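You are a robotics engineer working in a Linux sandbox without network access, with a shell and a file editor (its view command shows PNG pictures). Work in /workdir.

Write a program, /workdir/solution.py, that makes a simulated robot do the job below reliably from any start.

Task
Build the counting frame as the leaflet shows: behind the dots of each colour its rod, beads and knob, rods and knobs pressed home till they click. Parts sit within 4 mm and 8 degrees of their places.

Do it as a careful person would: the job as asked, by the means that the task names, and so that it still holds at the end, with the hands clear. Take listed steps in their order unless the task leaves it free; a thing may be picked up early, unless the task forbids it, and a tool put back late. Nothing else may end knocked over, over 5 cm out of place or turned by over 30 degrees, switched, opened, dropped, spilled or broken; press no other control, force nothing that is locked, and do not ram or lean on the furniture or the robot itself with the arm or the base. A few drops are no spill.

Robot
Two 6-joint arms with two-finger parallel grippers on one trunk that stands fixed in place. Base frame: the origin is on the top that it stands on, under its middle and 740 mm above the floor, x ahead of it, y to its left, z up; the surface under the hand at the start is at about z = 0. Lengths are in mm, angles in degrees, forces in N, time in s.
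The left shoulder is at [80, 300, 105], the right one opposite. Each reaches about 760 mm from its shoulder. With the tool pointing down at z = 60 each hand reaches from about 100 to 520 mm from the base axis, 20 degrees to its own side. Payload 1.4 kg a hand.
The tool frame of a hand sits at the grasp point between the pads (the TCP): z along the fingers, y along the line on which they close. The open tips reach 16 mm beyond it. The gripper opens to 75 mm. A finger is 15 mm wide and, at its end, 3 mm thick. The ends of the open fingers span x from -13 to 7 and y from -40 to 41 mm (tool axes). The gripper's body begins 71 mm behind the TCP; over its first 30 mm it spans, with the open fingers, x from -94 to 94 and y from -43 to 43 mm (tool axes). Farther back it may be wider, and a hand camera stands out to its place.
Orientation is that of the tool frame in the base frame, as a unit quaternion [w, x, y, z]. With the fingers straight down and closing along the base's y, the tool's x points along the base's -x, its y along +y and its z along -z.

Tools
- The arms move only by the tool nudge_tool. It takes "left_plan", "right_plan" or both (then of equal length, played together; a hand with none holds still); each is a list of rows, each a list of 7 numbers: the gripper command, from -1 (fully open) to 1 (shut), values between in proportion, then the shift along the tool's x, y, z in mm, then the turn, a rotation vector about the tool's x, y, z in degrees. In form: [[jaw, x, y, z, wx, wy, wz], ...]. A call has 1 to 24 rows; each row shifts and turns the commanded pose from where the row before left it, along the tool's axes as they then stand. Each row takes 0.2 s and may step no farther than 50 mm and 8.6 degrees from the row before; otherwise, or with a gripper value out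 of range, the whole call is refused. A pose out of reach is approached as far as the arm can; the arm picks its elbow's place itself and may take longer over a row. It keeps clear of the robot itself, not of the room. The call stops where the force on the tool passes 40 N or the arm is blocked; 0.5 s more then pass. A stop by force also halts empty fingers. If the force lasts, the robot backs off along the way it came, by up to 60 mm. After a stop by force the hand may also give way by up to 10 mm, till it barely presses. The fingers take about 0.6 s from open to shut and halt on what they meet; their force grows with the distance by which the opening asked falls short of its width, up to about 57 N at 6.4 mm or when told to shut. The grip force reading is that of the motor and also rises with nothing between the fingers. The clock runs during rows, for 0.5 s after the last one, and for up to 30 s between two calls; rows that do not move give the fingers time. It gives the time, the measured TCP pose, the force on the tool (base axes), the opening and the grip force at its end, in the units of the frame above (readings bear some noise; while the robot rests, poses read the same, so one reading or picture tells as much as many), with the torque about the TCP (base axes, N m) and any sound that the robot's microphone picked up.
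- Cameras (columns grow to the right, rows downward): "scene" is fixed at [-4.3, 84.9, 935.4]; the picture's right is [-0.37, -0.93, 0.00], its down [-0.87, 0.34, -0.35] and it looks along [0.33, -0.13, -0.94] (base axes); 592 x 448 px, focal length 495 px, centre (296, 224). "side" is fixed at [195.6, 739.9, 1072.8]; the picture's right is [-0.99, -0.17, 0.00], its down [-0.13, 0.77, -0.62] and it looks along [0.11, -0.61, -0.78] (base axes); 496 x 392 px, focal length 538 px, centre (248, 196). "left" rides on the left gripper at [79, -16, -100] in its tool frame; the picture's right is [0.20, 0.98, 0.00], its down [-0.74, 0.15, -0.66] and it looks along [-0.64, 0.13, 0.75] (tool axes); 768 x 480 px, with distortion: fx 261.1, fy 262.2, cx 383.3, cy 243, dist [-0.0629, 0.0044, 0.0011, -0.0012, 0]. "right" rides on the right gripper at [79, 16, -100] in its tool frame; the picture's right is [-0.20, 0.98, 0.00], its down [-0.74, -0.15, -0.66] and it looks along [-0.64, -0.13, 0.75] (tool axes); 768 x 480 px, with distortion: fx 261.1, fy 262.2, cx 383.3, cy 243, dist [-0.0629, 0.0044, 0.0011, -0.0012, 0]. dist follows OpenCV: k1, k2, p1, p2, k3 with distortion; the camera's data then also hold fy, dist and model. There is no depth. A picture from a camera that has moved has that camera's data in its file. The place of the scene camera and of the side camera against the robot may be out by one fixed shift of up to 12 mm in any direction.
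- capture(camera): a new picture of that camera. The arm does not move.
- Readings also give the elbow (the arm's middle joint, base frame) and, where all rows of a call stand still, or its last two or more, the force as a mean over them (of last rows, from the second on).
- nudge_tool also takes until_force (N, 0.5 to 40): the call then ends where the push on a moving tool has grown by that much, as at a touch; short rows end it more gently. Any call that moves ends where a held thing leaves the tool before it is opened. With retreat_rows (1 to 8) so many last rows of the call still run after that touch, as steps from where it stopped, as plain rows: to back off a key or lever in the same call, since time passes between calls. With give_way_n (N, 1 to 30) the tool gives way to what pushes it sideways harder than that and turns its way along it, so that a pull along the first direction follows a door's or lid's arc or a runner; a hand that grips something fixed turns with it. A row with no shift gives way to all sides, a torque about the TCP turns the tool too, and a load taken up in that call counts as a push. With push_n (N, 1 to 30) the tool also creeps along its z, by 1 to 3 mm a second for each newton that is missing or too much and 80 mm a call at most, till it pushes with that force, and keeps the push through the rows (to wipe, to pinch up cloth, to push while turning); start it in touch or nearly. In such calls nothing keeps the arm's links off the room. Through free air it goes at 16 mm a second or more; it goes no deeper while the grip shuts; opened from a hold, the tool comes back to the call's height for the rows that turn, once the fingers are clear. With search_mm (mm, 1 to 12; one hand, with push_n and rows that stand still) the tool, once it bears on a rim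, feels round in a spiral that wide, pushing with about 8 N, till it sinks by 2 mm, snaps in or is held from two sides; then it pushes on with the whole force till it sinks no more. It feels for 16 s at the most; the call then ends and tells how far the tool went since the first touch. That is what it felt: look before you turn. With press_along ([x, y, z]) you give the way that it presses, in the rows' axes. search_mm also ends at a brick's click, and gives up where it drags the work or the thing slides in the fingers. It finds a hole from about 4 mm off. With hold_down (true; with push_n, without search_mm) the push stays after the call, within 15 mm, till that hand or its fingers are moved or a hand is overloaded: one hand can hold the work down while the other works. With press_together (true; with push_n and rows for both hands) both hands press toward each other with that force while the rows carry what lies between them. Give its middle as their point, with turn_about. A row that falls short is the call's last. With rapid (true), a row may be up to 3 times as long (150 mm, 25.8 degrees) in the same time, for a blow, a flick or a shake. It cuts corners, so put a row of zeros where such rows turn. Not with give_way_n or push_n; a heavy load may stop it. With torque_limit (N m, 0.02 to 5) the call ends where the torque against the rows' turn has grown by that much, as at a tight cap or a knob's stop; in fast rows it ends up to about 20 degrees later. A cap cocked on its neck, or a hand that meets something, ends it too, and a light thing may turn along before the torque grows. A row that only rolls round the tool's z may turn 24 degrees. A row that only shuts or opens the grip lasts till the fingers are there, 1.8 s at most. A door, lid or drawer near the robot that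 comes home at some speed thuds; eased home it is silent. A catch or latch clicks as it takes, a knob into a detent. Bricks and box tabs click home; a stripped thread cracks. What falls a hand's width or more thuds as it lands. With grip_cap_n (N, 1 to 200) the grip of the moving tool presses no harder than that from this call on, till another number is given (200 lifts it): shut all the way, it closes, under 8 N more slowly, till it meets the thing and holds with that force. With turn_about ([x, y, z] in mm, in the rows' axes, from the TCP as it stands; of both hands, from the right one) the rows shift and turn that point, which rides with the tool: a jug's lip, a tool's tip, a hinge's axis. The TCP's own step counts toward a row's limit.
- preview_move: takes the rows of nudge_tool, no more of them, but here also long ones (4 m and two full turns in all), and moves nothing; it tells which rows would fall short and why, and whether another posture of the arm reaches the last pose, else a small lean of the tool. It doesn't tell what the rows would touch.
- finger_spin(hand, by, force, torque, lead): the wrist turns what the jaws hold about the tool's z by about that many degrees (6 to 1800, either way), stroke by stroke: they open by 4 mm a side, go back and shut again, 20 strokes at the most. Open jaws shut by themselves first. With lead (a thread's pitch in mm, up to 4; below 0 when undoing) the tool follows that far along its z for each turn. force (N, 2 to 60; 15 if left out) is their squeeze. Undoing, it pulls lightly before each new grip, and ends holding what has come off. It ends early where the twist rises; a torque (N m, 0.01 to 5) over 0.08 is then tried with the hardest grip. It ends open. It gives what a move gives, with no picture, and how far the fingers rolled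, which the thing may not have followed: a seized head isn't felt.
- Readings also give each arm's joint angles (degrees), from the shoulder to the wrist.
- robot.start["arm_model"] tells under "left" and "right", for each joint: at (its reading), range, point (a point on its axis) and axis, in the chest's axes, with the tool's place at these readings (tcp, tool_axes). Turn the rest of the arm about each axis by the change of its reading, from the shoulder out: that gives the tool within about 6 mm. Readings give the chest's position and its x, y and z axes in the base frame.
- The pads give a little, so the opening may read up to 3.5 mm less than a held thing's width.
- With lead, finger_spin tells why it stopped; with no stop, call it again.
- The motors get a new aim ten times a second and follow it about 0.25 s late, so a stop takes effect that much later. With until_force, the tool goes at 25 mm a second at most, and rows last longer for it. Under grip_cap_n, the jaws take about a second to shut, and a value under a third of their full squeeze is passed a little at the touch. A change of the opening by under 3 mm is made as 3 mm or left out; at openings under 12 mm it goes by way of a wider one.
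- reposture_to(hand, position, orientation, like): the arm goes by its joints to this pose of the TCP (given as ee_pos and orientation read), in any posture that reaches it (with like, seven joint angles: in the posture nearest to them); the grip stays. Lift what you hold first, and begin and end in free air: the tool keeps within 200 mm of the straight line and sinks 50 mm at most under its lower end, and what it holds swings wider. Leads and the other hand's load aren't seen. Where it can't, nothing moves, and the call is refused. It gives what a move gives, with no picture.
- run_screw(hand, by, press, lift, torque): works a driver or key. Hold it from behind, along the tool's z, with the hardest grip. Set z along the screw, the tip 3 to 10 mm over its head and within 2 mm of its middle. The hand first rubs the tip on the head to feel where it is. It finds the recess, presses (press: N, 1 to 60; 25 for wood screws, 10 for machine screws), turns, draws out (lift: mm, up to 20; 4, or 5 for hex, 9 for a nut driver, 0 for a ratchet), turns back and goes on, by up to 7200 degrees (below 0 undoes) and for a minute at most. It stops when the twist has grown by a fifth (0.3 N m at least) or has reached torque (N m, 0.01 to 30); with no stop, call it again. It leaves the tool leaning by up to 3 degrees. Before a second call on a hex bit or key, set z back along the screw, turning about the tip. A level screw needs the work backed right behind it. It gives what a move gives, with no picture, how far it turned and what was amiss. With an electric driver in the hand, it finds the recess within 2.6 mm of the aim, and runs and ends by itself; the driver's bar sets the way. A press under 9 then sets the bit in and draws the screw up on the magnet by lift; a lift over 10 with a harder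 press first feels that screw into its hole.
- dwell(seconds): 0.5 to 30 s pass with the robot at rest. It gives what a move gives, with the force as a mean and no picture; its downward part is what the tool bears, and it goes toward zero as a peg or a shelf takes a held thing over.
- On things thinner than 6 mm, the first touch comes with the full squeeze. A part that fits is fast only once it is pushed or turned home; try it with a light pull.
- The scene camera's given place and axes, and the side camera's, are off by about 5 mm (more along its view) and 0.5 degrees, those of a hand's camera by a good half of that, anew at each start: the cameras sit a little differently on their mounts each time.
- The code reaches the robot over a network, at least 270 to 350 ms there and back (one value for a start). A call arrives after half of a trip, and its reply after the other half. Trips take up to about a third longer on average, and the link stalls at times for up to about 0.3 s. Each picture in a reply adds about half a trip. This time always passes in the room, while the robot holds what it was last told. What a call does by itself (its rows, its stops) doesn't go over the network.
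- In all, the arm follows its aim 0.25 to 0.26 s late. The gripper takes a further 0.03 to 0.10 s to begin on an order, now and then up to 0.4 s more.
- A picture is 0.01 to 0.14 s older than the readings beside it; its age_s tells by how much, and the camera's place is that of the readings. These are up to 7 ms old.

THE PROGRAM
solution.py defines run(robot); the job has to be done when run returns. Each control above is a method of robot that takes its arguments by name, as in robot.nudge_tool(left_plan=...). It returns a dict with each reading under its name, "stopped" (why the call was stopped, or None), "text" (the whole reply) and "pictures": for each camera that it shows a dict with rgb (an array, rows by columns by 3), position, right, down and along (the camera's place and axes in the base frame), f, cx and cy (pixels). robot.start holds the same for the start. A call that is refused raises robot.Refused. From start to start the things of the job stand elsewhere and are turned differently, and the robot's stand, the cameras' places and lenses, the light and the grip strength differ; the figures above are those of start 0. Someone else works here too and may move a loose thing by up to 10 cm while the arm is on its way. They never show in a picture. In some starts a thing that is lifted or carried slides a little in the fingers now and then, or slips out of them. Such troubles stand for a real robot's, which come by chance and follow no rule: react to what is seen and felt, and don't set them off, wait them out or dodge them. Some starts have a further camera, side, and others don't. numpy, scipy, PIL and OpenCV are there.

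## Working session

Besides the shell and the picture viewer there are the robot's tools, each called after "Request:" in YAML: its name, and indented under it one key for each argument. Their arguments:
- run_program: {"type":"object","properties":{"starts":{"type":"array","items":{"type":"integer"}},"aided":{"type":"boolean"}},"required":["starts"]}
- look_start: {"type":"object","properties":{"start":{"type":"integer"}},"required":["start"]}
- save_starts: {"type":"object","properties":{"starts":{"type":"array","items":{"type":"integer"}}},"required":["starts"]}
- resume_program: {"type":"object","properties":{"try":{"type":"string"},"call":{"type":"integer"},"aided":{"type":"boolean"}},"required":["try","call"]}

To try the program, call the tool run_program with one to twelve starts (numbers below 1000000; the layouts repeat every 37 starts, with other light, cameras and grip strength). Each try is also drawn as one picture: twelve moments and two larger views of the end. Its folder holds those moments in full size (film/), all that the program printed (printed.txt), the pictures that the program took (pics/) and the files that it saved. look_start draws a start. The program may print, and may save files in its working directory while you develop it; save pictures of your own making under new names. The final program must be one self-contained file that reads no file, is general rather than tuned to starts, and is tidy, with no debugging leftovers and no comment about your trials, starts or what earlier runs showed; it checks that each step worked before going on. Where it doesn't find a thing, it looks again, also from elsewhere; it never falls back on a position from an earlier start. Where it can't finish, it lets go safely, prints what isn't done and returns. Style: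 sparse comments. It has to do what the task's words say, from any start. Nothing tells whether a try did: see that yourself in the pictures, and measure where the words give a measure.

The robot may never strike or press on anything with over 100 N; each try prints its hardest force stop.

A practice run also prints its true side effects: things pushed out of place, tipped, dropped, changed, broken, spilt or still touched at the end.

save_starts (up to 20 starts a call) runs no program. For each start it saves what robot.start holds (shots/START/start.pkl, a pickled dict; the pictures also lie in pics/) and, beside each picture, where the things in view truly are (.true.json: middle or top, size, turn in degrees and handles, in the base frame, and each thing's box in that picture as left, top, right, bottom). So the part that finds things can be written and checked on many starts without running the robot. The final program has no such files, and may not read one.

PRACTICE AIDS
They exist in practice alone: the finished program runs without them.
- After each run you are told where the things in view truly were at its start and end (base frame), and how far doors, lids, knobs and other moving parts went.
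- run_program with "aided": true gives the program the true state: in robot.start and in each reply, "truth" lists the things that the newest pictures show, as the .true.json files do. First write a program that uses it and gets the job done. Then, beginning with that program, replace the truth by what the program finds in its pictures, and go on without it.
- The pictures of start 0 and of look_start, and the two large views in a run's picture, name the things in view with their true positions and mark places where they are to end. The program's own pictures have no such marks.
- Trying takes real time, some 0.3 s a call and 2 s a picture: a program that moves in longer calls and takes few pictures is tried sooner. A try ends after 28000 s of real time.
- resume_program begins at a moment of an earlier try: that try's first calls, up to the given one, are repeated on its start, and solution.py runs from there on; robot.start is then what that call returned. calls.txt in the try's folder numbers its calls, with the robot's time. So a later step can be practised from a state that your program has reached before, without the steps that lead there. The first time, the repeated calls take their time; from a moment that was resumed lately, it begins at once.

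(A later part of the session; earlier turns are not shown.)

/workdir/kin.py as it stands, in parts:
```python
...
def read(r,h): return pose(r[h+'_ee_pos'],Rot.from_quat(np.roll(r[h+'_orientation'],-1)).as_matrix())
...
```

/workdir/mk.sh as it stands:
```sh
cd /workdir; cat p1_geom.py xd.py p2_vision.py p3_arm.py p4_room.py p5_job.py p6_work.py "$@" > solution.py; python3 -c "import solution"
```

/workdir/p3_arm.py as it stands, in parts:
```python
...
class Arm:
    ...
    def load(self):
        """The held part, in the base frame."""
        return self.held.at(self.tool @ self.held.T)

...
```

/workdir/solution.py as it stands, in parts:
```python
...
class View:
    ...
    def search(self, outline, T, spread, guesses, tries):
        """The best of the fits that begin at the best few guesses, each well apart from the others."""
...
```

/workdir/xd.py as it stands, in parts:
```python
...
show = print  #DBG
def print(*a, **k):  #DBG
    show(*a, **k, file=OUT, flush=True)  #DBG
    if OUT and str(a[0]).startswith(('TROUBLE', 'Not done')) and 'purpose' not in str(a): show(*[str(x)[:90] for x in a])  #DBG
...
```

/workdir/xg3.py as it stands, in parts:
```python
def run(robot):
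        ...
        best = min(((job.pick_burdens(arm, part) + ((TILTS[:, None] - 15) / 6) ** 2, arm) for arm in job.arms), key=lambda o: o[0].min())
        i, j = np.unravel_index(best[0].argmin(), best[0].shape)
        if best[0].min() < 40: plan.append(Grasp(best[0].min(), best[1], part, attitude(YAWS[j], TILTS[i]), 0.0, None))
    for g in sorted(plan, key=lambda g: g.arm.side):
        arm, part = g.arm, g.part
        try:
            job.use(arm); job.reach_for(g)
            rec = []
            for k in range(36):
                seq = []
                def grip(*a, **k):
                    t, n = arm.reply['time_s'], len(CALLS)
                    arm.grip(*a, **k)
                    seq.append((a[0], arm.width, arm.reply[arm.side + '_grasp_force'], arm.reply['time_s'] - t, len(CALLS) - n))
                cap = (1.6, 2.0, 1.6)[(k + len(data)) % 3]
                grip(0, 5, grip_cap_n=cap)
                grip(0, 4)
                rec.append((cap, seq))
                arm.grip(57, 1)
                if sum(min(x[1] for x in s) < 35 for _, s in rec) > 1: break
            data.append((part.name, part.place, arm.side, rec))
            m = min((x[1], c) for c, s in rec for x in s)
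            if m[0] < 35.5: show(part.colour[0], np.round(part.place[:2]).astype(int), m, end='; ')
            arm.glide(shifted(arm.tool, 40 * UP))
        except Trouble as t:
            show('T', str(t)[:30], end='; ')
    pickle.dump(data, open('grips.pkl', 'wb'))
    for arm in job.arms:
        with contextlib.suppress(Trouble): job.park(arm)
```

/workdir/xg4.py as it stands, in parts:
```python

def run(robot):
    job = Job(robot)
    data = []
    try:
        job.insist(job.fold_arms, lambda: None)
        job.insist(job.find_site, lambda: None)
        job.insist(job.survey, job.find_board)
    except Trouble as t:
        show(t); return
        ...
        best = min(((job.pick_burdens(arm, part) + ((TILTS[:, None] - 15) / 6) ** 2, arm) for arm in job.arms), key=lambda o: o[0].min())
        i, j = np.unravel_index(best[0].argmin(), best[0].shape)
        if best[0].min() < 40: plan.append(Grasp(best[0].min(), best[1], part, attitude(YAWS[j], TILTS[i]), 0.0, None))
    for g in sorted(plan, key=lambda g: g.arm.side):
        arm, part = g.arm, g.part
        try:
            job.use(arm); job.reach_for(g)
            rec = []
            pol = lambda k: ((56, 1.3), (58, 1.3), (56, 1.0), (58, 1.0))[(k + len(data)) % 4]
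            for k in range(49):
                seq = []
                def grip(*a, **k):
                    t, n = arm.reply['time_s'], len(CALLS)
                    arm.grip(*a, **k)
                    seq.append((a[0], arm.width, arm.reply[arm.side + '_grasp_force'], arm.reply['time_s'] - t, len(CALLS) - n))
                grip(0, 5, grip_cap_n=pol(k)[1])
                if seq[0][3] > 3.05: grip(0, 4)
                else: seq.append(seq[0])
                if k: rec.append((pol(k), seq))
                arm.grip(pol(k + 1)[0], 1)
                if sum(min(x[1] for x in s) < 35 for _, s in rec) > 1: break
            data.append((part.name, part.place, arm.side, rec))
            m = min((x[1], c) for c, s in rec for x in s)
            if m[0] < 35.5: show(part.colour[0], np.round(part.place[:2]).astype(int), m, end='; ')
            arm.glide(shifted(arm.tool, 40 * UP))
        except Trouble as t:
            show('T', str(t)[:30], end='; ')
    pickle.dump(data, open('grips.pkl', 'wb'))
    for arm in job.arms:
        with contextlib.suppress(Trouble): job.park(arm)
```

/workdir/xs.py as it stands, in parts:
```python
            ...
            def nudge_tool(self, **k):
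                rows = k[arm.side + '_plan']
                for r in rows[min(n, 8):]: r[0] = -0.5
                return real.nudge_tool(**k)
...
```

Request:
run_program:
  starts: [12,14,16,19,26,30]
  aided: true

```text
start 12: the program ran to its end; ended at 2326 s after 1102 calls; force stops 0; side effects: count bead red1 broken; picture: runs/050_start12/film.png
truly, at the start (base frame, mm): counting frame base middle [268.0, -151.0, 18.0], turned -159.0 degrees; red dough bead middle [314.0, 146.0, 22.0], turned 96.0 degrees; yellow dough bead middle [271.0, -346.0, 22.0], turned 133.0 degrees; yellow dough bead middle [169.0, 128.0, 22.0], turned -76.0 degrees; green dough bead middle [243.0, 134.0, 22.0], turned -170.0 degrees; green dough bead middle [389.0, 152.0, 22.0], turned -29.0 degrees; green dough bead middle [270.0, -425.0, 22.0], turned 102.0 degrees; blue dough bead middle [174.0, 45.0, 22.0], turned -123.0 degrees; blue dough bead middle [252.0, 51.0, 22.0], turned 18.0 degrees; blue dough bead middle [395.0, 71.0, 22.0], turned 159.0 degrees; blue dough bead middle [322.0, 63.0, 22.0], turned -60.0 degrees; red rod middle [479.0, -423.0, 43.0], turned -94.0 degrees; red knob middle [342.0, -431.0, 20.0], turned -94.0 degrees; yellow rod middle [485.0, -327.0, 60.0], turned -94.0 degrees; yellow knob middle [413.0, -355.0, 20.0], turned -94.0 degrees; green rod middle [476.0, -471.0, 77.0], turned -94.0 degrees
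truly, at the end (base frame, mm): counting frame base middle [268.0, -151.0, 18.0], turned -159.0 degrees; red dough bead middle [315.0, 146.0, 22.0], turned 92.0 degrees; yellow dough bead middle [272.0, -346.0, 22.0], turned 145.0 degrees; yellow dough bead middle [168.0, 128.0, 22.0], turned -84.0 degrees; green dough bead middle [241.0, 134.0, 22.0], turned -173.0 degrees; green dough bead middle [388.0, 155.0, 22.0], turned -34.0 degrees; green dough bead middle [271.0, -422.0, 22.0], turned 105.0 degrees; blue dough bead middle [176.0, 45.0, 22.0], turned -129.0 degrees; blue dough bead middle [255.0, 48.0, 22.0], turned 11.0 degrees; blue dough bead middle [395.0, 73.0, 22.0], turned 156.0 degrees; blue dough bead middle [320.0, 63.0, 22.0], turned -54.0 degrees; red rod middle [479.0, -423.0, 43.0], turned -94.0 degrees; red knob middle [342.0, -431.0, 20.0], turned -94.0 degrees; yellow rod middle [485.0, -327.0, 60.0], turned -94.0 degrees; yellow knob middle [413.0, -355.0, 20.0], turned -94.0 degrees; green rod middle [476.0, -471.0, 77.0], turned -94.0 degrees
r [321 142] (29.0, (58, 1.0)); g [250 131] (35.0, (58, 1.3));

start 14: the program ran to its end; ended at 2305 s after 1079 calls; force stops 0; side effects: count bead green3 broken; picture: runs/050_start14/film.png
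truly, at the start (base frame, mm): counting frame base middle [273.0, -15.0, 18.0], turned -169.0 degrees; red dough bead middle [387.0, 297.0, 22.0], turned 90.0 degrees; yellow dough bead middle [212.0, -287.0, 22.0], turned 137.0 degrees; yellow dough bead middle [241.0, 295.0, 22.0], turned -82.0 degrees; green dough bead middle [315.0, 293.0, 22.0], turned -176.0 degrees; green dough bead middle [462.0, 294.0, 22.0], turned -35.0 degrees; green dough bead middle [216.0, -366.0, 22.0], turned 106.0 degrees; blue dough bead middle [237.0, 213.0, 22.0], turned -129.0 degrees; blue dough bead middle [315.0, 210.0, 22.0], turned 12.0 degrees; blue dough bead middle [459.0, 213.0, 22.0], turned 153.0 degrees; blue dough bead middle [385.0, 214.0, 22.0], turned -66.0 degrees; red rod middle [425.0, -353.0, 43.0], turned -90.0 degrees; red knob middle [288.0, -368.0, 20.0], turned -90.0 degrees; yellow rod middle [425.0, -257.0, 60.0], turned -90.0 degrees; yellow knob middle [355.0, -288.0, 20.0], turned -90.0 degrees; green rod middle [425.0, -399.0, 77.0], turned -90.0 degrees
truly, at the end (base frame, mm): counting frame base middle [273.0, -15.0, 18.0], turned -169.0 degrees; red dough bead middle [388.0, 296.0, 22.0], turned 85.0 degrees; yellow dough bead middle [214.0, -286.0, 22.0], turned 136.0 degrees; yellow dough bead middle [241.0, 295.0, 22.0], turned -75.0 degrees; green dough bead middle [320.0, 323.0, 22.0], turned -176.0 degrees; green dough bead middle [462.0, 290.0, 22.0], turned -45.0 degrees; green dough bead middle [216.0, -364.0, 22.0], turned 95.0 degrees; blue dough bead middle [237.0, 212.0, 22.0], turned -131.0 degrees; blue dough bead middle [314.0, 209.0, 22.0], turned 15.0 degrees; blue dough bead middle [460.0, 217.0, 22.0], turned 156.0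 degrees; blue dough bead middle [385.0, 212.0, 22.0], turned -55.0 degrees; red rod middle [425.0, -353.0, 43.0], turned -90.0 degrees; red knob middle [288.0, -368.0, 20.0], turned -90.0 degrees; yellow rod middle [426.0, -257.0, 60.0], turned -90.0 degrees; yellow knob middle [355.0, -288.0, 20.0], turned -90.0 degrees; green rod middle [425.0, -401.0, 77.0], turned -90.0 degrees
T the green bead is not where it; g [ 219 -370] (33.9, (58, 1.3));

start 16: the program ran to its end; ended at 2293 s after 1113 calls; force stops 0; side effects: count bead blue2 broken; picture: runs/050_start16/film.png
truly, at the start (base frame, mm): counting frame base middle [226.0, -38.0, 18.0], turned -22.0 degrees; red dough bead middle [359.0, 271.0, 22.0], turned 80.0 degrees; yellow dough bead middle [182.0, -288.0, 22.0], turned 139.0 degrees; yellow dough bead middle [214.0, 294.0, 22.0], turned -92.0 degrees; green dough bead middle [286.0, 279.0, 22.0], turned 174.0 degrees; green dough bead middle [432.0, 255.0, 22.0], turned -45.0 degrees; green dough bead middle [189.0, -367.0, 22.0], turned 108.0 degrees; blue dough bead middle [196.0, 214.0, 22.0], turned -139.0 degrees; blue dough bead middle [272.0, 197.0, 22.0], turned 2.0 degrees; blue dough bead middle [415.0, 176.0, 22.0], turned 143.0 degrees; blue dough bead middle [343.0, 189.0, 22.0], turned -76.0 degrees; red rod middle [397.0, -344.0, 43.0], turned -88.0 degrees; red knob middle [261.0, -365.0, 20.0], turned -88.0 degrees; yellow rod middle [394.0, -248.0, 60.0], turned -88.0 degrees; yellow knob middle [325.0, -283.0, 20.0], turned -88.0 degrees; green rod middle [399.0, -392.0, 77.0], turned -88.0 degrees
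truly, at the end (base frame, mm): counting frame base middle [226.0, -38.0, 18.0], turned -22.0 degrees; red dough bead middle [359.0, 269.0, 22.0], turned 80.0 degrees; yellow dough bead middle [181.0, -289.0, 22.0], turned 134.0 degrees; yellow dough bead middle [213.0, 296.0, 22.0], turned -84.0 degrees; green dough bead middle [287.0, 278.0, 22.0], turned 165.0 degrees; green dough bead middle [432.0, 254.0, 22.0], turned -54.0 degrees; green dough bead middle [189.0, -365.0, 22.0], turned 117.0 degrees; blue dough bead middle [196.0, 213.0, 22.0], turned -145.0 degrees; blue dough bead middle [273.0, 196.0, 22.0], turned 6.0 degrees; blue dough bead middle [414.0, 176.0, 22.0], turned 145.0 degrees; blue dough bead middle [342.0, 188.0, 22.0], turned -67.0 degrees; red rod middle [397.0, -344.0, 43.0], turned -88.0 degrees; red knob middle [261.0, -365.0, 20.0], turned -88.0 degrees; yellow rod middle [394.0, -248.0, 60.0], turned -88.0 degrees; yellow knob middle [325.0, -283.0, 20.0], turned -88.0 degrees; green rod middle [399.0, -392.0, 77.0], turned -88.0 degrees
b [260 199] (33.5, (58, 1.0));

start 19: the program ran to its end; ended at 2395 s after 1135 calls; force stops 0; side effects: none; picture: runs/050_start19/film.png
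truly, at the start (base frame, mm): counting frame base middle [365.0, -32.0, 18.0], turned -102.0 degrees; red dough bead middle [415.0, 289.0, 22.0], turned 90.0 degrees; yellow dough bead middle [253.0, -277.0, 22.0], turned 137.0 degrees; yellow dough bead middle [268.0, 287.0, 22.0], turned -82.0 degrees; green dough bead middle [342.0, 285.0, 22.0], turned -176.0 degrees; green dough bead middle [490.0, 286.0, 22.0], turned -35.0 degrees; green dough bead middle [257.0, -356.0, 22.0], turned 106.0 degrees; blue dough bead middle [264.0, 204.0, 22.0], turned -129.0 degrees; blue dough bead middle [343.0, 202.0, 22.0], turned 12.0 degrees; blue dough bead middle [487.0, 205.0, 22.0], turned 153.0 degrees; blue dough bead middle [413.0, 206.0, 22.0], turned -66.0 degrees; red rod middle [465.0, -342.0, 43.0], turned -90.0 degrees; red knob middle [328.0, -357.0, 20.0], turned -90.0 degrees; yellow rod middle [466.0, -246.0, 60.0], turned -90.0 degrees; yellow knob middle [396.0, -278.0, 20.0], turned -90.0 degrees; green knob middle [331.0, -280.0, 20.0], turned -90.0 degrees
truly, at the end (base frame, mm): counting frame base middle [365.0, -32.0, 18.0], turned -102.0 degrees; red dough bead middle [441.0, 270.0, 22.0], turned 84.0 degrees; yellow dough bead middle [253.0, -277.0, 22.0], turned 124.0 degrees; yellow dough bead middle [269.0, 288.0, 22.0], turned -77.0 degrees; green dough bead middle [342.0, 283.0, 22.0], turned -165.0 degrees; green dough bead middle [491.0, 287.0, 22.0], turned -46.0 degrees; green dough bead middle [256.0, -353.0, 22.0], turned 94.0 degrees; blue dough bead middle [265.0, 204.0, 22.0], turned -121.0 degrees; blue dough bead middle [343.0, 200.0, 22.0], turned 24.0 degrees; blue dough bead middle [485.0, 202.0, 22.0], turned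 154.0 degrees; blue dough bead middle [414.0, 207.0, 22.0], turned -56.0 degrees; red rod middle [465.0, -342.0, 43.0], turned -90.0 degrees; red knob middle [328.0, -357.0, 20.0], turned -90.0 degrees; yellow rod middle [466.0, -246.0, 60.0], turned -90.0 degrees; yellow knob middle [396.0, -278.0, 20.0], turned -90.0 degrees; green rod middle [465.0, -390.0, 77.0], turned -90.0 degrees
y [278 290] (34.3, (56, 1.3)); g [351 288] (34.3, (56, 1.3)); b [354 203] (35.3, (58, 1.3)); b [423 209] (35.3, (58, 1.3));

start 26: the program ran to its end; ended at 2341 s after 1087 calls; force stops 0; side effects: count bead green1 broken; picture: runs/050_start26/film.png
truly, at the start (base frame, mm): counting frame base middle [245.0, -51.0, 18.0], turned -135.0 degrees; red dough bead middle [334.0, 279.0, 22.0], turned 96.0 degrees; yellow dough bead middle [275.0, -265.0, 22.0], turned 137.0 degrees; yellow dough bead middle [188.0, 263.0, 22.0], turned -76.0 degrees; green dough bead middle [262.0, 268.0, 22.0], turned -170.0 degrees; green dough bead middle [409.0, 284.0, 22.0], turned -29.0 degrees; green dough bead middle [279.0, -344.0, 22.0], turned 106.0 degrees; blue dough bead middle [192.0, 180.0, 22.0], turned -123.0 degrees; blue dough bead middle [270.0, 185.0, 22.0], turned 18.0 degrees; blue dough bead middle [413.0, 202.0, 22.0], turned 159.0 degrees; blue dough bead middle [340.0, 196.0, 22.0], turned -60.0 degrees; red rod middle [488.0, -329.0, 43.0], turned -90.0 degrees; red knob middle [351.0, -345.0, 20.0], turned -90.0 degrees; yellow rod middle [488.0, -233.0, 60.0], turned -90.0 degrees; yellow knob middle [418.0, -265.0, 20.0], turned -90.0 degrees; green knob middle [353.0, -268.0, 20.0], turned -90.0 degrees
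truly, at the end (base frame, mm): counting frame base middle [245.0, -51.0, 18.0], turned -135.0 degrees; red dough bead middle [335.0, 279.0, 22.0], turned 106.0 degrees; yellow dough bead middle [275.0, -266.0, 22.0], turned 146.0 degrees; yellow dough bead middle [187.0, 266.0, 22.0], turned -84.0 degrees; green dough bead middle [263.0, 269.0, 22.0], turned -172.0 degrees; green dough bead middle [409.0, 287.0, 22.0], turned -29.0 degrees; green dough bead middle [282.0, -343.0, 22.0], turned 96.0 degrees; blue dough bead middle [193.0, 182.0, 22.0], turned -115.0 degrees; blue dough bead middle [272.0, 188.0, 22.0], turned 16.0 degrees; blue dough bead middle [413.0, 205.0, 22.0], turned 156.0 degrees; blue dough bead middle [340.0, 198.0, 22.0], turned -64.0 degrees; red rod middle [488.0, -329.0, 43.0], turned -90.0 degrees; red knob middle [351.0, -345.0, 20.0], turned -90.0 degrees; yellow rod middle [488.0, -233.0, 60.0], turned -90.0 degrees; yellow knob middle [418.0, -265.0, 20.0], turned -90.0 degrees; green rod middle [488.0, -377.0, 77.0], turned -90.0 degrees
g [260 264] (32.9, (58, 1.0));

start 30: the program ran to its end; ended at 2405 s after 1149 calls; force stops 0; side effects: none; picture: runs/050_start30/film.png
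truly, at the start (base frame, mm): counting frame base middle [252.0, -143.0, 18.0], turned -91.0 degrees; red dough bead middle [315.0, 166.0, 22.0], turned 91.0 degrees; yellow dough bead middle [220.0, -374.0, 22.0], turned 138.0 degrees; yellow dough bead middle [168.0, 162.0, 22.0], turned -81.0 degrees; green dough bead middle [242.0, 161.0, 22.0], turned -175.0 degrees; green dough bead middle [390.0, 164.0, 22.0], turned -34.0 degrees; green dough bead middle [226.0, -452.0, 22.0], turned 107.0 degrees; blue dough bead middle [165.0, 79.0, 22.0], turned -128.0 degrees; blue dough bead middle [244.0, 78.0, 22.0], turned 13.0 degrees; blue dough bead middle [388.0, 83.0, 22.0], turned 154.0 degrees; blue dough bead middle [314.0, 83.0, 22.0], turned -65.0 degrees; red rod middle [434.0, -432.0, 43.0], turned -89.0 degrees; red knob middle [297.0, -452.0, 20.0], turned -89.0 degrees; yellow rod middle [432.0, -336.0, 60.0], turned -89.0 degrees; yellow knob middle [362.0, -370.0, 20.0], turned -89.0 degrees; green rod middle [435.0, -480.0, 77.0], turned -89.0 degrees
truly, at the end (base frame, mm): counting frame base middle [252.0, -143.0, 18.0], turned -91.0 degrees; red dough bead middle [314.0, 164.0, 22.0], turned 92.0 degrees; yellow dough bead middle [219.0, -373.0, 22.0], turned 136.0 degrees; yellow dough bead middle [168.0, 162.0, 22.0], turned -85.0 degrees; green dough bead middle [241.0, 158.0, 22.0], turned -166.0 degrees; green dough bead middle [389.0, 163.0, 22.0], turned -35.0 degrees; green dough bead middle [225.0, -453.0, 22.0], turned 103.0 degrees; blue dough bead middle [164.0, 75.0, 22.0], turned -135.0 degrees; blue dough bead middle [242.0, 74.0, 22.0], turned 4.0 degrees; blue dough bead middle [388.0, 82.0, 22.0], turned 164.0 degrees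; blue dough bead middle [313.0, 81.0, 22.0], turned -59.0 degrees; red rod middle [434.0, -433.0, 43.0], turned -89.0 degrees; red knob middle [297.0, -452.0, 20.0], turned -89.0 degrees; yellow rod middle [432.0, -337.0, 60.0], turned -89.0 degrees; yellow knob middle [362.0, -370.0, 20.0], turned -89.0 degrees; green rod middle [435.0, -481.0, 77.0], turned -89.0 degrees
```

```bash
cd /workdir && cat > t66.py <<'EOF'
import pickle,glob,numpy as np,collections,sys
S=collections.defaultdict(list)
for run in map(int,sys.argv[1:]):
  for f in sorted(glob.glob('runs/%03d*/grips.pkl'%run)):
    for name,place,side,rec in pickle.load(open(f,'rb')):
        for k,(cap,seq) in enumerate(rec):
            w=min(seq[0][1],seq[1][1])
            S[cap if isinstance(cap,tuple) else (57,cap)].append((w,seq[0][3]))
            if w<33.4: break
edges=np.r_[0,np.arange(33,46,0.5),60]
print('              ',' '.join('%3d'%e if e==int(e) else '   ' for e in edges))
for k in sorted(S):
    A=np.array(S[k]); print('%4.1f %.2f %4d'%(*k,len(A)),' '.join('%3s'%(n or '.') for n in np.histogram(A[:,0],edges)[0]),'acc %.2f'%(A[:,0]<41.3).mean(),'<37: %.3f'%((A[:,0]<37).sum()/(A[:,0]<41.3).sum()))
EOF
python3 t66.py 48 49 50
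```

```text
                 0  33      34      35      36      37      38      39      40      41      42      43      44      45      60
56.0 1.00  670   .   .   .   .   .   2   .   3   1   4   3   9  16  16  21  19  42  64  44  14  72 221  77  24  18   .   . acc 0.26 <37: 0.035
56.0 1.30  671   .   .   .   3   .   1   2   5   2   7   7  14  24  38  46  18  47  73  49  13  70 160  65  20   7   .   . acc 0.37 <37: 0.052
57.0 1.00  692   1   .   .   .   .   .   1   .   2   4   1   5   9  10  29  30  41 129  93  97  69   4  36  81  49   1   . acc 0.27 <37: 0.021
57.0 1.15  691   1   1   1   .   .   .   1   .   2   9   5   7  10  11  39  57  30 129  90  90  69   3  34  68  34   .   . acc 0.32 <37: 0.027
57.0 1.30  690   .   .   .   .   1   1   .   1   8  18  10   9   9  13  46  59  43 104 106  94  50   5  26  49  37   1   . acc 0.38 <37: 0.042
57.0 1.60 1283   5   .   2   .   1   .   4   7  21  53  38  37  19  16  80  68  76 250 227 130  96  17  30  68  38   .   . acc 0.42 <37: 0.074
57.0 2.00  644   2   .   1   1   3   1   5   7  14  63  53  56  31   6  25  43  40 121  73  36  34   4   4   9  12   .   . acc 0.62 <37: 0.085
58.0 1.00  672   2   .   1   .   .   .   1   2   .   6   5   8   7  13  11   8  17  15  45 177 195 105  32   .  22   .   . acc 0.13 <37: 0.067
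58.0 1.30  670   .   .   1   .   1   6   1   2   .  17  15  20  42  16  18   7  14  16  48 169 162  89  13   .  13   .   . acc 0.26 <37: 0.064
```

```bash
cd /workdir && grep -n -A14 "def shut" runs/031_start*/solution.py | head -24 | cut -d/ -f3- | cut -c1-200; ls -d runs/031*; grep -n "SQUEEZE\|grip_cap" runs/031_start*/solution.py | head -4 | cut -c1-220; python3 - <<'EOF'
import glob,re
for f in sorted(glob.glob('runs/031*/debug.txt')):
    for b in open(f).read().split('\n== ')[1:]:
        h=b.split('\n')[0]
        m=re.search(r'\nshut .* w (\S+) g (\S+)',b)
        if ' bead ' in h and m:
            tr=re.search(r'TROUBLE (.*)',b[m.end():])
            if float(m.group(1))>=41 : print(f[9:16],h[:18],m.group(1),m.group(2),tr and tr.group(1)[:130])
EOF
```

```text
runs/031_start10
runs/031_start12
runs/031_start14
runs/031_start16
runs/031_start19
runs/031_start20
runs/031_start21
runs/031_start9
runs/031_start10/solution.py:1080:SQUEEZE = {"rod": 200, "bead": 1.5, "knob": 200}
runs/031_start10/solution.py:1473:        arm.grip(0, 8, grip_cap_n=SQUEEZE[part.kind])
runs/031_start12/solution.py:1080:SQUEEZE = {"rod": 200, "bead": 1.5, "knob": 200}
runs/031_start12/solution.py:1473:        arm.grip(0, 8, grip_cap_n=SQUEEZE[part.kind])
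start10 yellow bead right  41.6 1.1 the right arm was stopped: stopped in row 12 (right hand): the held thing left the tool; the commanded pose is now the measured on
start10 yellow bead right  41.3 0.8 the right arm was stopped: stopped in row 10 (right hand): the held thing left the tool; the commanded pose is now the measured on
start10 yellow bead right  41.3 2.4 no yellow bead is to be seen 1258.6 117
start12 yellow bead right  41.9 1.0 None
start12 green bead right b 43.9 1.2 the right arm was stopped: stopped in row 10 (right hand): the held thing left the tool; the commanded pose is now the measured on
start14 yellow bead left b 41.7 1.9 None
start14 green bead left bu 44.5 1.1 the left arm was stopped: stopped in row 6 (left hand): the held thing left the tool; the commanded pose is now the measured one 9
start14 green bead right b 41.7 2.2 the right arm was stopped: stopped in row 17 (right hand): the held thing left the tool; the commanded pose is now the measured on
start16 yellow bead left b 44.5 1.1 no yellow bead is within reach 840.7 67
start19 yellow bead left b 41.3 1.1 None
start19 green bead left bu 41.5 1.4 None
start19 blue bead left bur 44.4 1.0 None
start19 blue bead right bu 44.2 1.3 the right arm was stopped: stopped in row 10 (right hand): the held thing left the tool; the commanded pose is now the measured on
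start20 yellow bead right  41.0 2.4 the board is not where it was 880.1 77
start20 yellow bead right  41.2 1.7 the board is not where it was 995.4 91
start20 yellow bead left b 44.2 1.1 None
start20 green bead left bu 43.8 0.9 None
start20 green bead right b 41.5 1.2 the board is not where it was 1517.5 163
start20 blue bead left bur 41.0 2.5 None
start21 yellow bead right  41.2 1.3 the right arm was stopped: stopped in row 22 (right hand): the held thing left the tool; the commanded pose is now the measured on
```

```bash
cd /workdir && python3 - <<'EOF'
s=open('xg4.py').read()
s=s.replace("((56, 1.3), (58, 1.3), (56, 1.0), (58, 1.0))[(k + len(data)) % 4]","((44.3, 1.3), (45.2, 1.3), (45.2, 1.0))[(k + len(data)) % 3]").replace("range(49)","range(39)")
s=s.replace("                grip(0, 5, grip_cap_n=pol(k)[1])","                arm.grip(pol(k)[0], 2, grip_cap_n=pol(k)[1])\n                grip(0, 5, grip_cap_n=pol(k)[1])")
s=s.replace("seq[0][3] > 3.05","seq[0][3] > 2.25").replace("if k: rec.append","rec.append").replace("arm.grip(pol(k + 1)[0], 1)","arm.grip(57, 1)")
open('xg5.py','w').write(s)
EOF
sh mk.sh xg5.py
```

```text
(no output)
```

Request:
run_program:
  starts: [12,14,16,19,26,30]
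  aided: true

```text
start 12: the program ran to its end; ended at 2451 s after 1346 calls; force stops 0; side effects: count bead blue3 broken; picture: runs/051_start12/film.png
truly, at the start (base frame, mm): counting frame base middle [268.0, -151.0, 18.0], turned -159.0 degrees; red dough bead middle [314.0, 146.0, 22.0], turned 96.0 degrees; yellow dough bead middle [271.0, -346.0, 22.0], turned 133.0 degrees; yellow dough bead middle [169.0, 128.0, 22.0], turned -76.0 degrees; green dough bead middle [243.0, 134.0, 22.0], turned -170.0 degrees; green dough bead middle [389.0, 152.0, 22.0], turned -29.0 degrees; green dough bead middle [270.0, -425.0, 22.0], turned 102.0 degrees; blue dough bead middle [174.0, 45.0, 22.0], turned -123.0 degrees; blue dough bead middle [252.0, 51.0, 22.0], turned 18.0 degrees; blue dough bead middle [395.0, 71.0, 22.0], turned 159.0 degrees; blue dough bead middle [322.0, 63.0, 22.0], turned -60.0 degrees; red rod middle [479.0, -423.0, 43.0], turned -94.0 degrees; red knob middle [342.0, -431.0, 20.0], turned -94.0 degrees; yellow rod middle [485.0, -327.0, 60.0], turned -94.0 degrees; yellow knob middle [413.0, -355.0, 20.0], turned -94.0 degrees; green rod middle [476.0, -471.0, 77.0], turned -94.0 degrees
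truly, at the end (base frame, mm): counting frame base middle [268.0, -151.0, 18.0], turned -159.0 degrees; red dough bead middle [315.0, 146.0, 22.0], turned 95.0 degrees; yellow dough bead middle [271.0, -345.0, 22.0], turned 138.0 degrees; yellow dough bead middle [169.0, 127.0, 22.0], turned -74.0 degrees; green dough bead middle [241.0, 134.0, 22.0], turned -171.0 degrees; green dough bead middle [388.0, 154.0, 22.0], turned -34.0 degrees; green dough bead middle [270.0, -423.0, 22.0], turned 105.0 degrees; blue dough bead middle [173.0, 45.0, 22.0], turned -114.0 degrees; blue dough bead middle [254.0, 51.0, 22.0], turned 11.0 degrees; blue dough bead middle [395.0, 71.0, 22.0], turned 154.0 degrees; blue dough bead middle [321.0, 66.0, 22.0], turned -53.0 degrees; red rod middle [479.0, -423.0, 43.0], turned -94.0 degrees; red knob middle [342.0, -431.0, 20.0], turned -94.0 degrees; yellow rod middle [485.0, -327.0, 60.0], turned -94.0 degrees; yellow knob middle [413.0, -355.0, 20.0], turned -94.0 degrees; green rod middle [476.0, -471.0, 77.0], turned -94.0 degrees
b [400  67] (31.7, (45.2, 1.3));

start 14: the program ran to its end; ended at 2496 s after 1359 calls; force stops 0; side effects: none; picture: runs/051_start14/film.png
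truly, at the start (base frame, mm): counting frame base middle [273.0, -15.0, 18.0], turned -169.0 degrees; red dough bead middle [387.0, 297.0, 22.0], turned 90.0 degrees; yellow dough bead middle [212.0, -287.0, 22.0], turned 137.0 degrees; yellow dough bead middle [241.0, 295.0, 22.0], turned -82.0 degrees; green dough bead middle [315.0, 293.0, 22.0], turned -176.0 degrees; green dough bead middle [462.0, 294.0, 22.0], turned -35.0 degrees; green dough bead middle [216.0, -366.0, 22.0], turned 106.0 degrees; blue dough bead middle [237.0, 213.0, 22.0], turned -129.0 degrees; blue dough bead middle [315.0, 210.0, 22.0], turned 12.0 degrees; blue dough bead middle [459.0, 213.0, 22.0], turned 153.0 degrees; blue dough bead middle [385.0, 214.0, 22.0], turned -66.0 degrees; red rod middle [425.0, -353.0, 43.0], turned -90.0 degrees; red knob middle [288.0, -368.0, 20.0], turned -90.0 degrees; yellow rod middle [425.0, -257.0, 60.0], turned -90.0 degrees; yellow knob middle [355.0, -288.0, 20.0], turned -90.0 degrees; green rod middle [425.0, -399.0, 77.0], turned -90.0 degrees
truly, at the end (base frame, mm): counting frame base middle [273.0, -15.0, 18.0], turned -169.0 degrees; red dough bead middle [388.0, 296.0, 22.0], turned 83.0 degrees; yellow dough bead middle [212.0, -287.0, 22.0], turned 135.0 degrees; yellow dough bead middle [241.0, 295.0, 22.0], turned -74.0 degrees; green dough bead middle [316.0, 293.0, 22.0], turned -164.0 degrees; green dough bead middle [461.0, 294.0, 22.0], turned -44.0 degrees; green dough bead middle [215.0, -364.0, 22.0], turned 96.0 degrees; blue dough bead middle [237.0, 213.0, 22.0], turned -130.0 degrees; blue dough bead middle [315.0, 209.0, 22.0], turned 15.0 degrees; blue dough bead middle [459.0, 211.0, 22.0], turned 156.0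 degrees; blue dough bead middle [386.0, 213.0, 22.0], turned -62.0 degrees; red rod middle [425.0, -353.0, 43.0], turned -90.0 degrees; red knob middle [288.0, -368.0, 20.0], turned -90.0 degrees; yellow rod middle [426.0, -257.0, 60.0], turned -90.0 degrees; yellow knob middle [355.0, -288.0, 20.0], turned -90.0 degrees; green rod middle [425.0, -401.0, 77.0], turned -90.0 degrees

start 16: the program ran to its end; ended at 2008 s after 1126 calls; force stops 0; side effects: count bead yellow1 broken; count bead green3 broken; picture: runs/051_start16/film.png
truly, at the start (base frame, mm): counting frame base middle [226.0, -38.0, 18.0], turned -22.0 degrees; red dough bead middle [359.0, 271.0, 22.0], turned 80.0 degrees; yellow dough bead middle [182.0, -288.0, 22.0], turned 139.0 degrees; yellow dough bead middle [214.0, 294.0, 22.0], turned -92.0 degrees; green dough bead middle [286.0, 279.0, 22.0], turned 174.0 degrees; green dough bead middle [432.0, 255.0, 22.0], turned -45.0 degrees; green dough bead middle [189.0, -367.0, 22.0], turned 108.0 degrees; blue dough bead middle [196.0, 214.0, 22.0], turned -139.0 degrees; blue dough bead middle [272.0, 197.0, 22.0], turned 2.0 degrees; blue dough bead middle [415.0, 176.0, 22.0], turned 143.0 degrees; blue dough bead middle [343.0, 189.0, 22.0], turned -76.0 degrees; red rod middle [397.0, -344.0, 43.0], turned -88.0 degrees; red knob middle [261.0, -365.0, 20.0], turned -88.0 degrees; yellow rod middle [394.0, -248.0, 60.0], turned -88.0 degrees; yellow knob middle [325.0, -283.0, 20.0], turned -88.0 degrees; green rod middle [399.0, -392.0, 77.0], turned -88.0 degrees
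truly, at the end (base frame, mm): counting frame base middle [226.0, -38.0, 18.0], turned -22.0 degrees; red dough bead middle [359.0, 269.0, 22.0], turned 81.0 degrees; yellow dough bead middle [181.0, -290.0, 22.0], turned 134.0 degrees; yellow dough bead middle [214.0, 295.0, 22.0], turned -85.0 degrees; green dough bead middle [287.0, 280.0, 22.0], turned 165.0 degrees; green dough bead middle [433.0, 255.0, 22.0], turned -47.0 degrees; green dough bead middle [189.0, -367.0, 22.0], turned 108.0 degrees; blue dough bead middle [202.0, 243.0, 22.0], turned -139.0 degrees; blue dough bead middle [273.0, 198.0, 22.0], turned 4.0 degrees; blue dough bead middle [415.0, 173.0, 22.0], turned 145.0 degrees; blue dough bead middle [342.0, 188.0, 22.0], turned -72.0 degrees; red rod middle [397.0, -344.0, 43.0], turned -88.0 degrees; red knob middle [261.0, -365.0, 20.0], turned -88.0 degrees; yellow rod middle [394.0, -248.0, 60.0], turned -88.0 degrees; yellow knob middle [325.0, -283.0, 20.0], turned -88.0 degrees; green rod middle [399.0, -392.0, 77.0], turned -88.0 degrees
T the blue bead is not where it ; y [ 174 -288] (31.6, (44.3, 1.3)); g [ 181 -367] (31.6, (45.2, 1.3));

start 19: the program ran to its end; ended at 2268 s after 1250 calls; force stops 0; side effects: count bead red1 broken; picture: runs/051_start19/film.png
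truly, at the start (base frame, mm): counting frame base middle [365.0, -32.0, 18.0], turned -102.0 degrees; red dough bead middle [415.0, 289.0, 22.0], turned 90.0 degrees; yellow dough bead middle [253.0, -277.0, 22.0], turned 137.0 degrees; yellow dough bead middle [268.0, 287.0, 22.0], turned -82.0 degrees; green dough bead middle [342.0, 285.0, 22.0], turned -176.0 degrees; green dough bead middle [490.0, 286.0, 22.0], turned -35.0 degrees; green dough bead middle [257.0, -356.0, 22.0], turned 106.0 degrees; blue dough bead middle [264.0, 204.0, 22.0], turned -129.0 degrees; blue dough bead middle [343.0, 202.0, 22.0], turned 12.0 degrees; blue dough bead middle [487.0, 205.0, 22.0], turned 153.0 degrees; blue dough bead middle [413.0, 206.0, 22.0], turned -66.0 degrees; red rod middle [465.0, -342.0, 43.0], turned -90.0 degrees; red knob middle [328.0, -357.0, 20.0], turned -90.0 degrees; yellow rod middle [466.0, -246.0, 60.0], turned -90.0 degrees; yellow knob middle [396.0, -278.0, 20.0], turned -90.0 degrees; green knob middle [331.0, -280.0, 20.0], turned -90.0 degrees
truly, at the end (base frame, mm): counting frame base middle [365.0, -32.0, 18.0], turned -102.0 degrees; red dough bead middle [415.0, 290.0, 22.0], turned 90.0 degrees; yellow dough bead middle [252.0, -277.0, 22.0], turned 144.0 degrees; yellow dough bead middle [268.0, 286.0, 22.0], turned -76.0 degrees; green dough bead middle [343.0, 285.0, 22.0], turned -165.0 degrees; green dough bead middle [492.0, 288.0, 22.0], turned -45.0 degrees; green dough bead middle [257.0, -354.0, 22.0], turned 94.0 degrees; blue dough bead middle [265.0, 205.0, 22.0], turned -118.0 degrees; blue dough bead middle [343.0, 201.0, 22.0], turned 20.0 degrees; blue dough bead middle [486.0, 204.0, 22.0], turned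 155.0 degrees; blue dough bead middle [414.0, 209.0, 22.0], turned -55.0 degrees; red rod middle [465.0, -342.0, 43.0], turned -90.0 degrees; red knob middle [328.0, -357.0, 20.0], turned -90.0 degrees; yellow rod middle [466.0, -246.0, 60.0], turned -90.0 degrees; yellow knob middle [396.0, -278.0, 20.0], turned -90.0 degrees; green rod middle [465.0, -390.0, 77.0], turned -90.0 degrees
r [423 293] (30.2, (45.2, 1.0));

start 26: the program ran to its end; ended at 2287 s after 1223 calls; force stops 0; side effects: count bead green2 broken; picture: runs/051_start26/film.png
truly, at the start (base frame, mm): counting frame base middle [245.0, -51.0, 18.0], turned -135.0 degrees; red dough bead middle [334.0, 279.0, 22.0], turned 96.0 degrees; yellow dough bead middle [275.0, -265.0, 22.0], turned 137.0 degrees; yellow dough bead middle [188.0, 263.0, 22.0], turned -76.0 degrees; green dough bead middle [262.0, 268.0, 22.0], turned -170.0 degrees; green dough bead middle [409.0, 284.0, 22.0], turned -29.0 degrees; green dough bead middle [279.0, -344.0, 22.0], turned 106.0 degrees; blue dough bead middle [192.0, 180.0, 22.0], turned -123.0 degrees; blue dough bead middle [270.0, 185.0, 22.0], turned 18.0 degrees; blue dough bead middle [413.0, 202.0, 22.0], turned 159.0 degrees; blue dough bead middle [340.0, 196.0, 22.0], turned -60.0 degrees; red rod middle [488.0, -329.0, 43.0], turned -90.0 degrees; red knob middle [351.0, -345.0, 20.0], turned -90.0 degrees; yellow rod middle [488.0, -233.0, 60.0], turned -90.0 degrees; yellow knob middle [418.0, -265.0, 20.0], turned -90.0 degrees; green knob middle [353.0, -268.0, 20.0], turned -90.0 degrees
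truly, at the end (base frame, mm): counting frame base middle [245.0, -51.0, 18.0], turned -135.0 degrees; red dough bead middle [321.0, 252.0, 22.0], turned 96.0 degrees; yellow dough bead middle [275.0, -268.0, 22.0], turned 145.0 degrees; yellow dough bead middle [187.0, 264.0, 22.0], turned -84.0 degrees; green dough bead middle [262.0, 270.0, 22.0], turned 176.0 degrees; green dough bead middle [408.0, 284.0, 22.0], turned -38.0 degrees; green dough bead middle [280.0, -344.0, 22.0], turned 96.0 degrees; blue dough bead middle [193.0, 181.0, 22.0], turned -114.0 degrees; blue dough bead middle [270.0, 185.0, 22.0], turned 16.0 degrees; blue dough bead middle [414.0, 206.0, 22.0], turned 156.0 degrees; blue dough bead middle [339.0, 197.0, 22.0], turned -64.0 degrees; red rod middle [488.0, -329.0, 43.0], turned -90.0 degrees; red knob middle [351.0, -345.0, 20.0], turned -90.0 degrees; yellow rod middle [488.0, -233.0, 60.0], turned -90.0 degrees; yellow knob middle [418.0, -265.0, 20.0], turned -90.0 degrees; green rod middle [488.0, -377.0, 77.0], turned -90.0 degrees
T the red bead is not where it w; g [407 279] (32.9, (45.2, 1.3));

start 30: the program ran to its end; ended at 2090 s after 1140 calls; force stops 0; side effects: count bead red1 broken; picture: runs/051_start30/film.png
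truly, at the start (base frame, mm): counting frame base middle [252.0, -143.0, 18.0], turned -91.0 degrees; red dough bead middle [315.0, 166.0, 22.0], turned 91.0 degrees; yellow dough bead middle [220.0, -374.0, 22.0], turned 138.0 degrees; yellow dough bead middle [168.0, 162.0, 22.0], turned -81.0 degrees; green dough bead middle [242.0, 161.0, 22.0], turned -175.0 degrees; green dough bead middle [390.0, 164.0, 22.0], turned -34.0 degrees; green dough bead middle [226.0, -452.0, 22.0], turned 107.0 degrees; blue dough bead middle [165.0, 79.0, 22.0], turned -128.0 degrees; blue dough bead middle [244.0, 78.0, 22.0], turned 13.0 degrees; blue dough bead middle [388.0, 83.0, 22.0], turned 154.0 degrees; blue dough bead middle [314.0, 83.0, 22.0], turned -65.0 degrees; red rod middle [434.0, -432.0, 43.0], turned -89.0 degrees; red knob middle [297.0, -452.0, 20.0], turned -89.0 degrees; yellow rod middle [432.0, -336.0, 60.0], turned -89.0 degrees; yellow knob middle [362.0, -370.0, 20.0], turned -89.0 degrees; green rod middle [435.0, -480.0, 77.0], turned -89.0 degrees
truly, at the end (base frame, mm): counting frame base middle [252.0, -143.0, 18.0], turned -91.0 degrees; red dough bead middle [316.0, 167.0, 22.0], turned 92.0 degrees; yellow dough bead middle [219.0, -372.0, 22.0], turned 137.0 degrees; yellow dough bead middle [169.0, 164.0, 22.0], turned -85.0 degrees; green dough bead middle [243.0, 161.0, 22.0], turned -170.0 degrees; green dough bead middle [389.0, 164.0, 22.0], turned -35.0 degrees; green dough bead middle [225.0, -452.0, 22.0], turned 108.0 degrees; blue dough bead middle [165.0, 77.0, 22.0], turned -135.0 degrees; blue dough bead middle [245.0, 78.0, 22.0], turned 5.0 degrees; blue dough bead middle [388.0, 83.0, 22.0], turned 145.0 degrees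; blue dough bead middle [315.0, 84.0, 22.0], turned -59.0 degrees; red rod middle [434.0, -432.0, 43.0], turned -89.0 degrees; red knob middle [297.0, -452.0, 20.0], turned -89.0 degrees; yellow rod middle [432.0, -336.0, 60.0], turned -89.0 degrees; yellow knob middle [362.0, -370.0, 20.0], turned -89.0 degrees; green rod middle [435.0, -480.0, 77.0], turned -89.0 degrees
r [311 164] (32.7, (44.3, 1.3)); b [241  75] (34.2, (44.3, 1.3)); T the right arm was stopped: sto;
```

```bash
cd /workdir && python3 t66.py 51
```

```text
                 0  33      34      35      36      37      38      39      40      41      42      43      44      45      60
44.3 1.30  701   2   .   .   1   .   .   .   4   1  12   5  27  66  57  56  92  89  53  23  22  49  10  29  59  44   .   . acc 0.63 <37: 0.018
45.2 1.00  700   1   .   .   .   .   .   3   2   1   2   3  11  60  37  49  61 121  73  56  20  17   1  43  73  66   .   . acc 0.56 <37: 0.018
45.2 1.30  700   3   .   .   .   .   .   1   4   7   9  10  11  39  60  65  66 109 107  42  22  15   2  28  54  46   .   . acc 0.62 <37: 0.035
```

```bash
cd /workdir && cat > t67.py <<'EOF'
import pickle,glob,numpy as np,collections,sys
S=collections.defaultdict(list)
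for f in sorted(glob.glob('runs/037*/grips.pkl')):
    for name,place,side,rec in pickle.load(open(f,'rb')):
        for seq in rec:
            s=[x for x in seq if x[0]==0]
            if s: S[name[0]].append(s[0][1:4])
for k in sorted(S):
    A=np.array(S[k]); print(k,len(A),[(a,np.percentile(A[(A[:,0]>=a)&(A[:,0]<b),2],[10,50,90]).round(1).tolist()) for a,b in ((30,38.7),(38.7,40.7),(40.7,43),(43,50)) if ((A[:,0]>=a)&(A[:,0]<b)).any()])
print()
for run in (50,51):
  for f in sorted(glob.glob('runs/%03d*/grips.pkl'%run)):
    for name,place,side,rec in pickle.load(open(f,'rb')):
        for k,(cap,seq) in enumerate(rec):
            if min(s[1] for s in seq)<34.5: print(cap,' '.join('%.1f/%.1f dt %.1f n%d;'%y[1:] for y in seq)); break
A=[]
for f in sorted(glob.glob('runs/051*/grips.pkl')):
    for name,place,side,rec in pickle.load(open(f,'rb')):
        A+=[(seq[0][1],seq[0][3]) for cap,seq in rec]
A=np.array(A); edges=np.arange(33,46,0.5)
print('        ',' '.join('%3d'%e if e==int(e) else '   ' for e in edges))
for a in np.arange(1.75,3.3,0.1):
    m=(A[:,1]>a)&(A[:,1]<a+0.1); print('%.1f     '%(a+.05),' '.join('%3s'%(n or '.') for n in np.histogram(A[m,0],edges)[0]))
EOF
python3 t67.py
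```

```text
A 312 [(30, [3.4, 3.5, 3.8]), (38.7, [3.2, 3.2, 3.7]), (40.7, [3.3, 3.4, 3.5]), (43, [3.3, 3.3, 3.5])]
B 312 [(30, [2.0, 2.1, 2.5]), (38.7, [1.9, 2.0, 2.2]), (40.7, [1.8, 2.0, 2.1]), (43, [1.8, 1.8, 1.9])]
D 260 [(30, [2.8, 3.0, 3.2]), (38.7, [2.6, 2.8, 3.2]), (40.7, [2.7, 2.8, 3.0]), (43, [2.6, 2.7, 2.7])]
E 286 [(30, [2.2, 2.6, 2.8]), (38.7, [2.0, 2.2, 2.5]), (40.7, [2.1, 2.2, 2.4]), (43, [2.0, 2.1, 2.2])]

(58, 1.0) 36.6/16.3 dt 3.9 n1; 29.0/9.0 dt 2.2 n1;
(58, 1.3) 33.9/6.5 dt 3.4 n1; 33.9/4.8 dt 1.7 n1;
(58, 1.0) 35.5/19.0 dt 3.1 n1; 33.5/14.0 dt 2.1 n1;
(56, 1.3) 34.3/2.9 dt 3.5 n1; 34.3/2.7 dt 1.7 n1;
(56, 1.3) 38.4/18.0 dt 3.4 n1; 34.3/4.2 dt 2.1 n1;
(58, 1.0) 32.9/2.4 dt 3.9 n1; 32.9/2.7 dt 1.7 n1;
(45.2, 1.3) 33.3/16.3 dt 2.5 n1; 31.7/6.1 dt 2.1 n1;
(44.3, 1.3) 34.7/0.5 dt 2.6 n1; 31.6/19.4 dt 2.2 n1;
(45.2, 1.3) 34.3/8.8 dt 2.5 n1; 31.6/21.0 dt 2.1 n1;
(45.2, 1.0) 36.0/7.0 dt 2.6 n1; 30.2/20.7 dt 2.2 n1;
(45.2, 1.3) 33.2/12.8 dt 2.6 n1; 32.9/5.2 dt 1.7 n1;
(44.3, 1.3) 34.6/9.4 dt 2.6 n1; 32.7/7.2 dt 2.5 n1;
(44.3, 1.3) 34.2/10.0 dt 2.5 n1; 34.6/5.9 dt 2.1 n1;
          33      34      35      36      37      38      39      40      41      42      43      44      45    
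1.8        .   .   .   .   .   1   1   1   .   3   6  19  12  15  26  28  12   7   6  16   1  52  86  92   .
1.9        .   .   .   .   .   .   .   .   1   1   4  19  18  22  25  27  12   4   2  21   6  41  91  57   .
2.0        .   .   .   .   .   2   1   1   6   5  17  48  56  47  80 107 112  50  21  25   3   5   5   4   .
2.1        1   .   .   .   .   .   2   2   2   2  11  42  45  62  57 118  78  54  33  15   1   .   3   .   .
2.2        .   .   .   .   .   1   .   6  10   .   2   8  14   9  16  17  14   4   1   2   .   .   .   .   .
2.3        .   .   .   .   .   .   .   4   .   2   7  21   5  10  12  14   3   1   .   1   1   1   .   .   .
2.4        .   .   .   .   .   .   3   2   4   .   3   7   2   2   1   4   .   .   2   .   1   .   .   .   .
2.5        1   .   2   .   .   1   2   .   2   2   1   1   .   1   1   4   2   1   .   .   .   .   .   .   .
2.6        2   .   .   2   1   .   1   3   3   3   1   .   1   .   .   .   .   .   .   .   .   .   .   .   .
2.7        1   .   1   .   .   .   .   .   .   .   .   .   .   1   .   .   .   .   .   .   .   .   .   .   .
2.8        .   .   .   .   1   .   .   1   2   .   .   .   1   .   .   1   .   .   .   .   .   .   .   .   .
2.9        .   .   .   .   .   .   1   .   .   .   .   .   .   .   .   .   .   .   .   .   .   .   .   .   .
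3.0        .   .   .   .   .   .   .   .   .   .   .   .   .   .   .   .   .   .   .   .   .   .   .   .   .
3.1        .   .   .   .   .   .   .   .   .   .   .   .   .   1   .   .   .   .   .   1   .   .   .   .   .
3.2        .   .   .   .   .   .   .   .   .   .   .   .   .   .   .   .   1   .   .   .   .   .   .   .   .
3.3        .   .   .   .   .   .   .   .   .   1   .   .   .   .   .   .   .   .   .   .   .   .   .   .   .
```

```bash
cd /workdir && python3 - <<'EOF'
s=open('xg5.py').read()
a=s.index("            pol = lambda"); b=s.index("            data.append")
s=s[:a]+'''            for k in range(36):
                arm.grip(44.3, 2, grip_cap_n=1.3)
                t0, seq = arm.reply['time_s'], []
                note = lambda r: seq.append((r['time_s'] - t0, r[arm.side + '_grip_width'], r[arm.side + '_grasp_force']))
                note(arm.reply)
                arm.opening = 0
                wiggle = 0.3 * (k % 2)
                r = robot.nudge_tool(**{arm.side + '_plan': [[1, wiggle * (-1) ** (k // 2), 0, 0, 0, 0, 0]]}, grip_cap_n=1.3)
                note(r)
                while seq[-1][0] < 2.2 or seq[-1][0] < 4.5 and (seq[-1][1] < 37.5 or abs(seq[-1][1] - seq[-2][1]) > 1):
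                    if MODE[0] == 'p':
                        r = robot.preview_move(**{arm.side + '_plan': [[1, 0, 0, 0, 0, 0, 0]]})
                        if arm.side + '_grip_width' not in r:
                            MODE[0] = 'd'; show('no readings', list(r)); continue
                    else:
                        r = robot.dwell(seconds=0.5)
                    note(r)
                rec.append((wiggle, seq))
                arm.grip(57, 1)
                if min(x[1] for x in seq) < 33.4: break
'''+s[b:]
s=s.replace("def run(robot):","MODE = ['p']\ndef run(robot):").replace("m[0] < 35.5","m[0] < 34.5")
open('xg6.py','w').write(s)
EOF
sh mk.sh xg6.py
```

```text
(no output)
```

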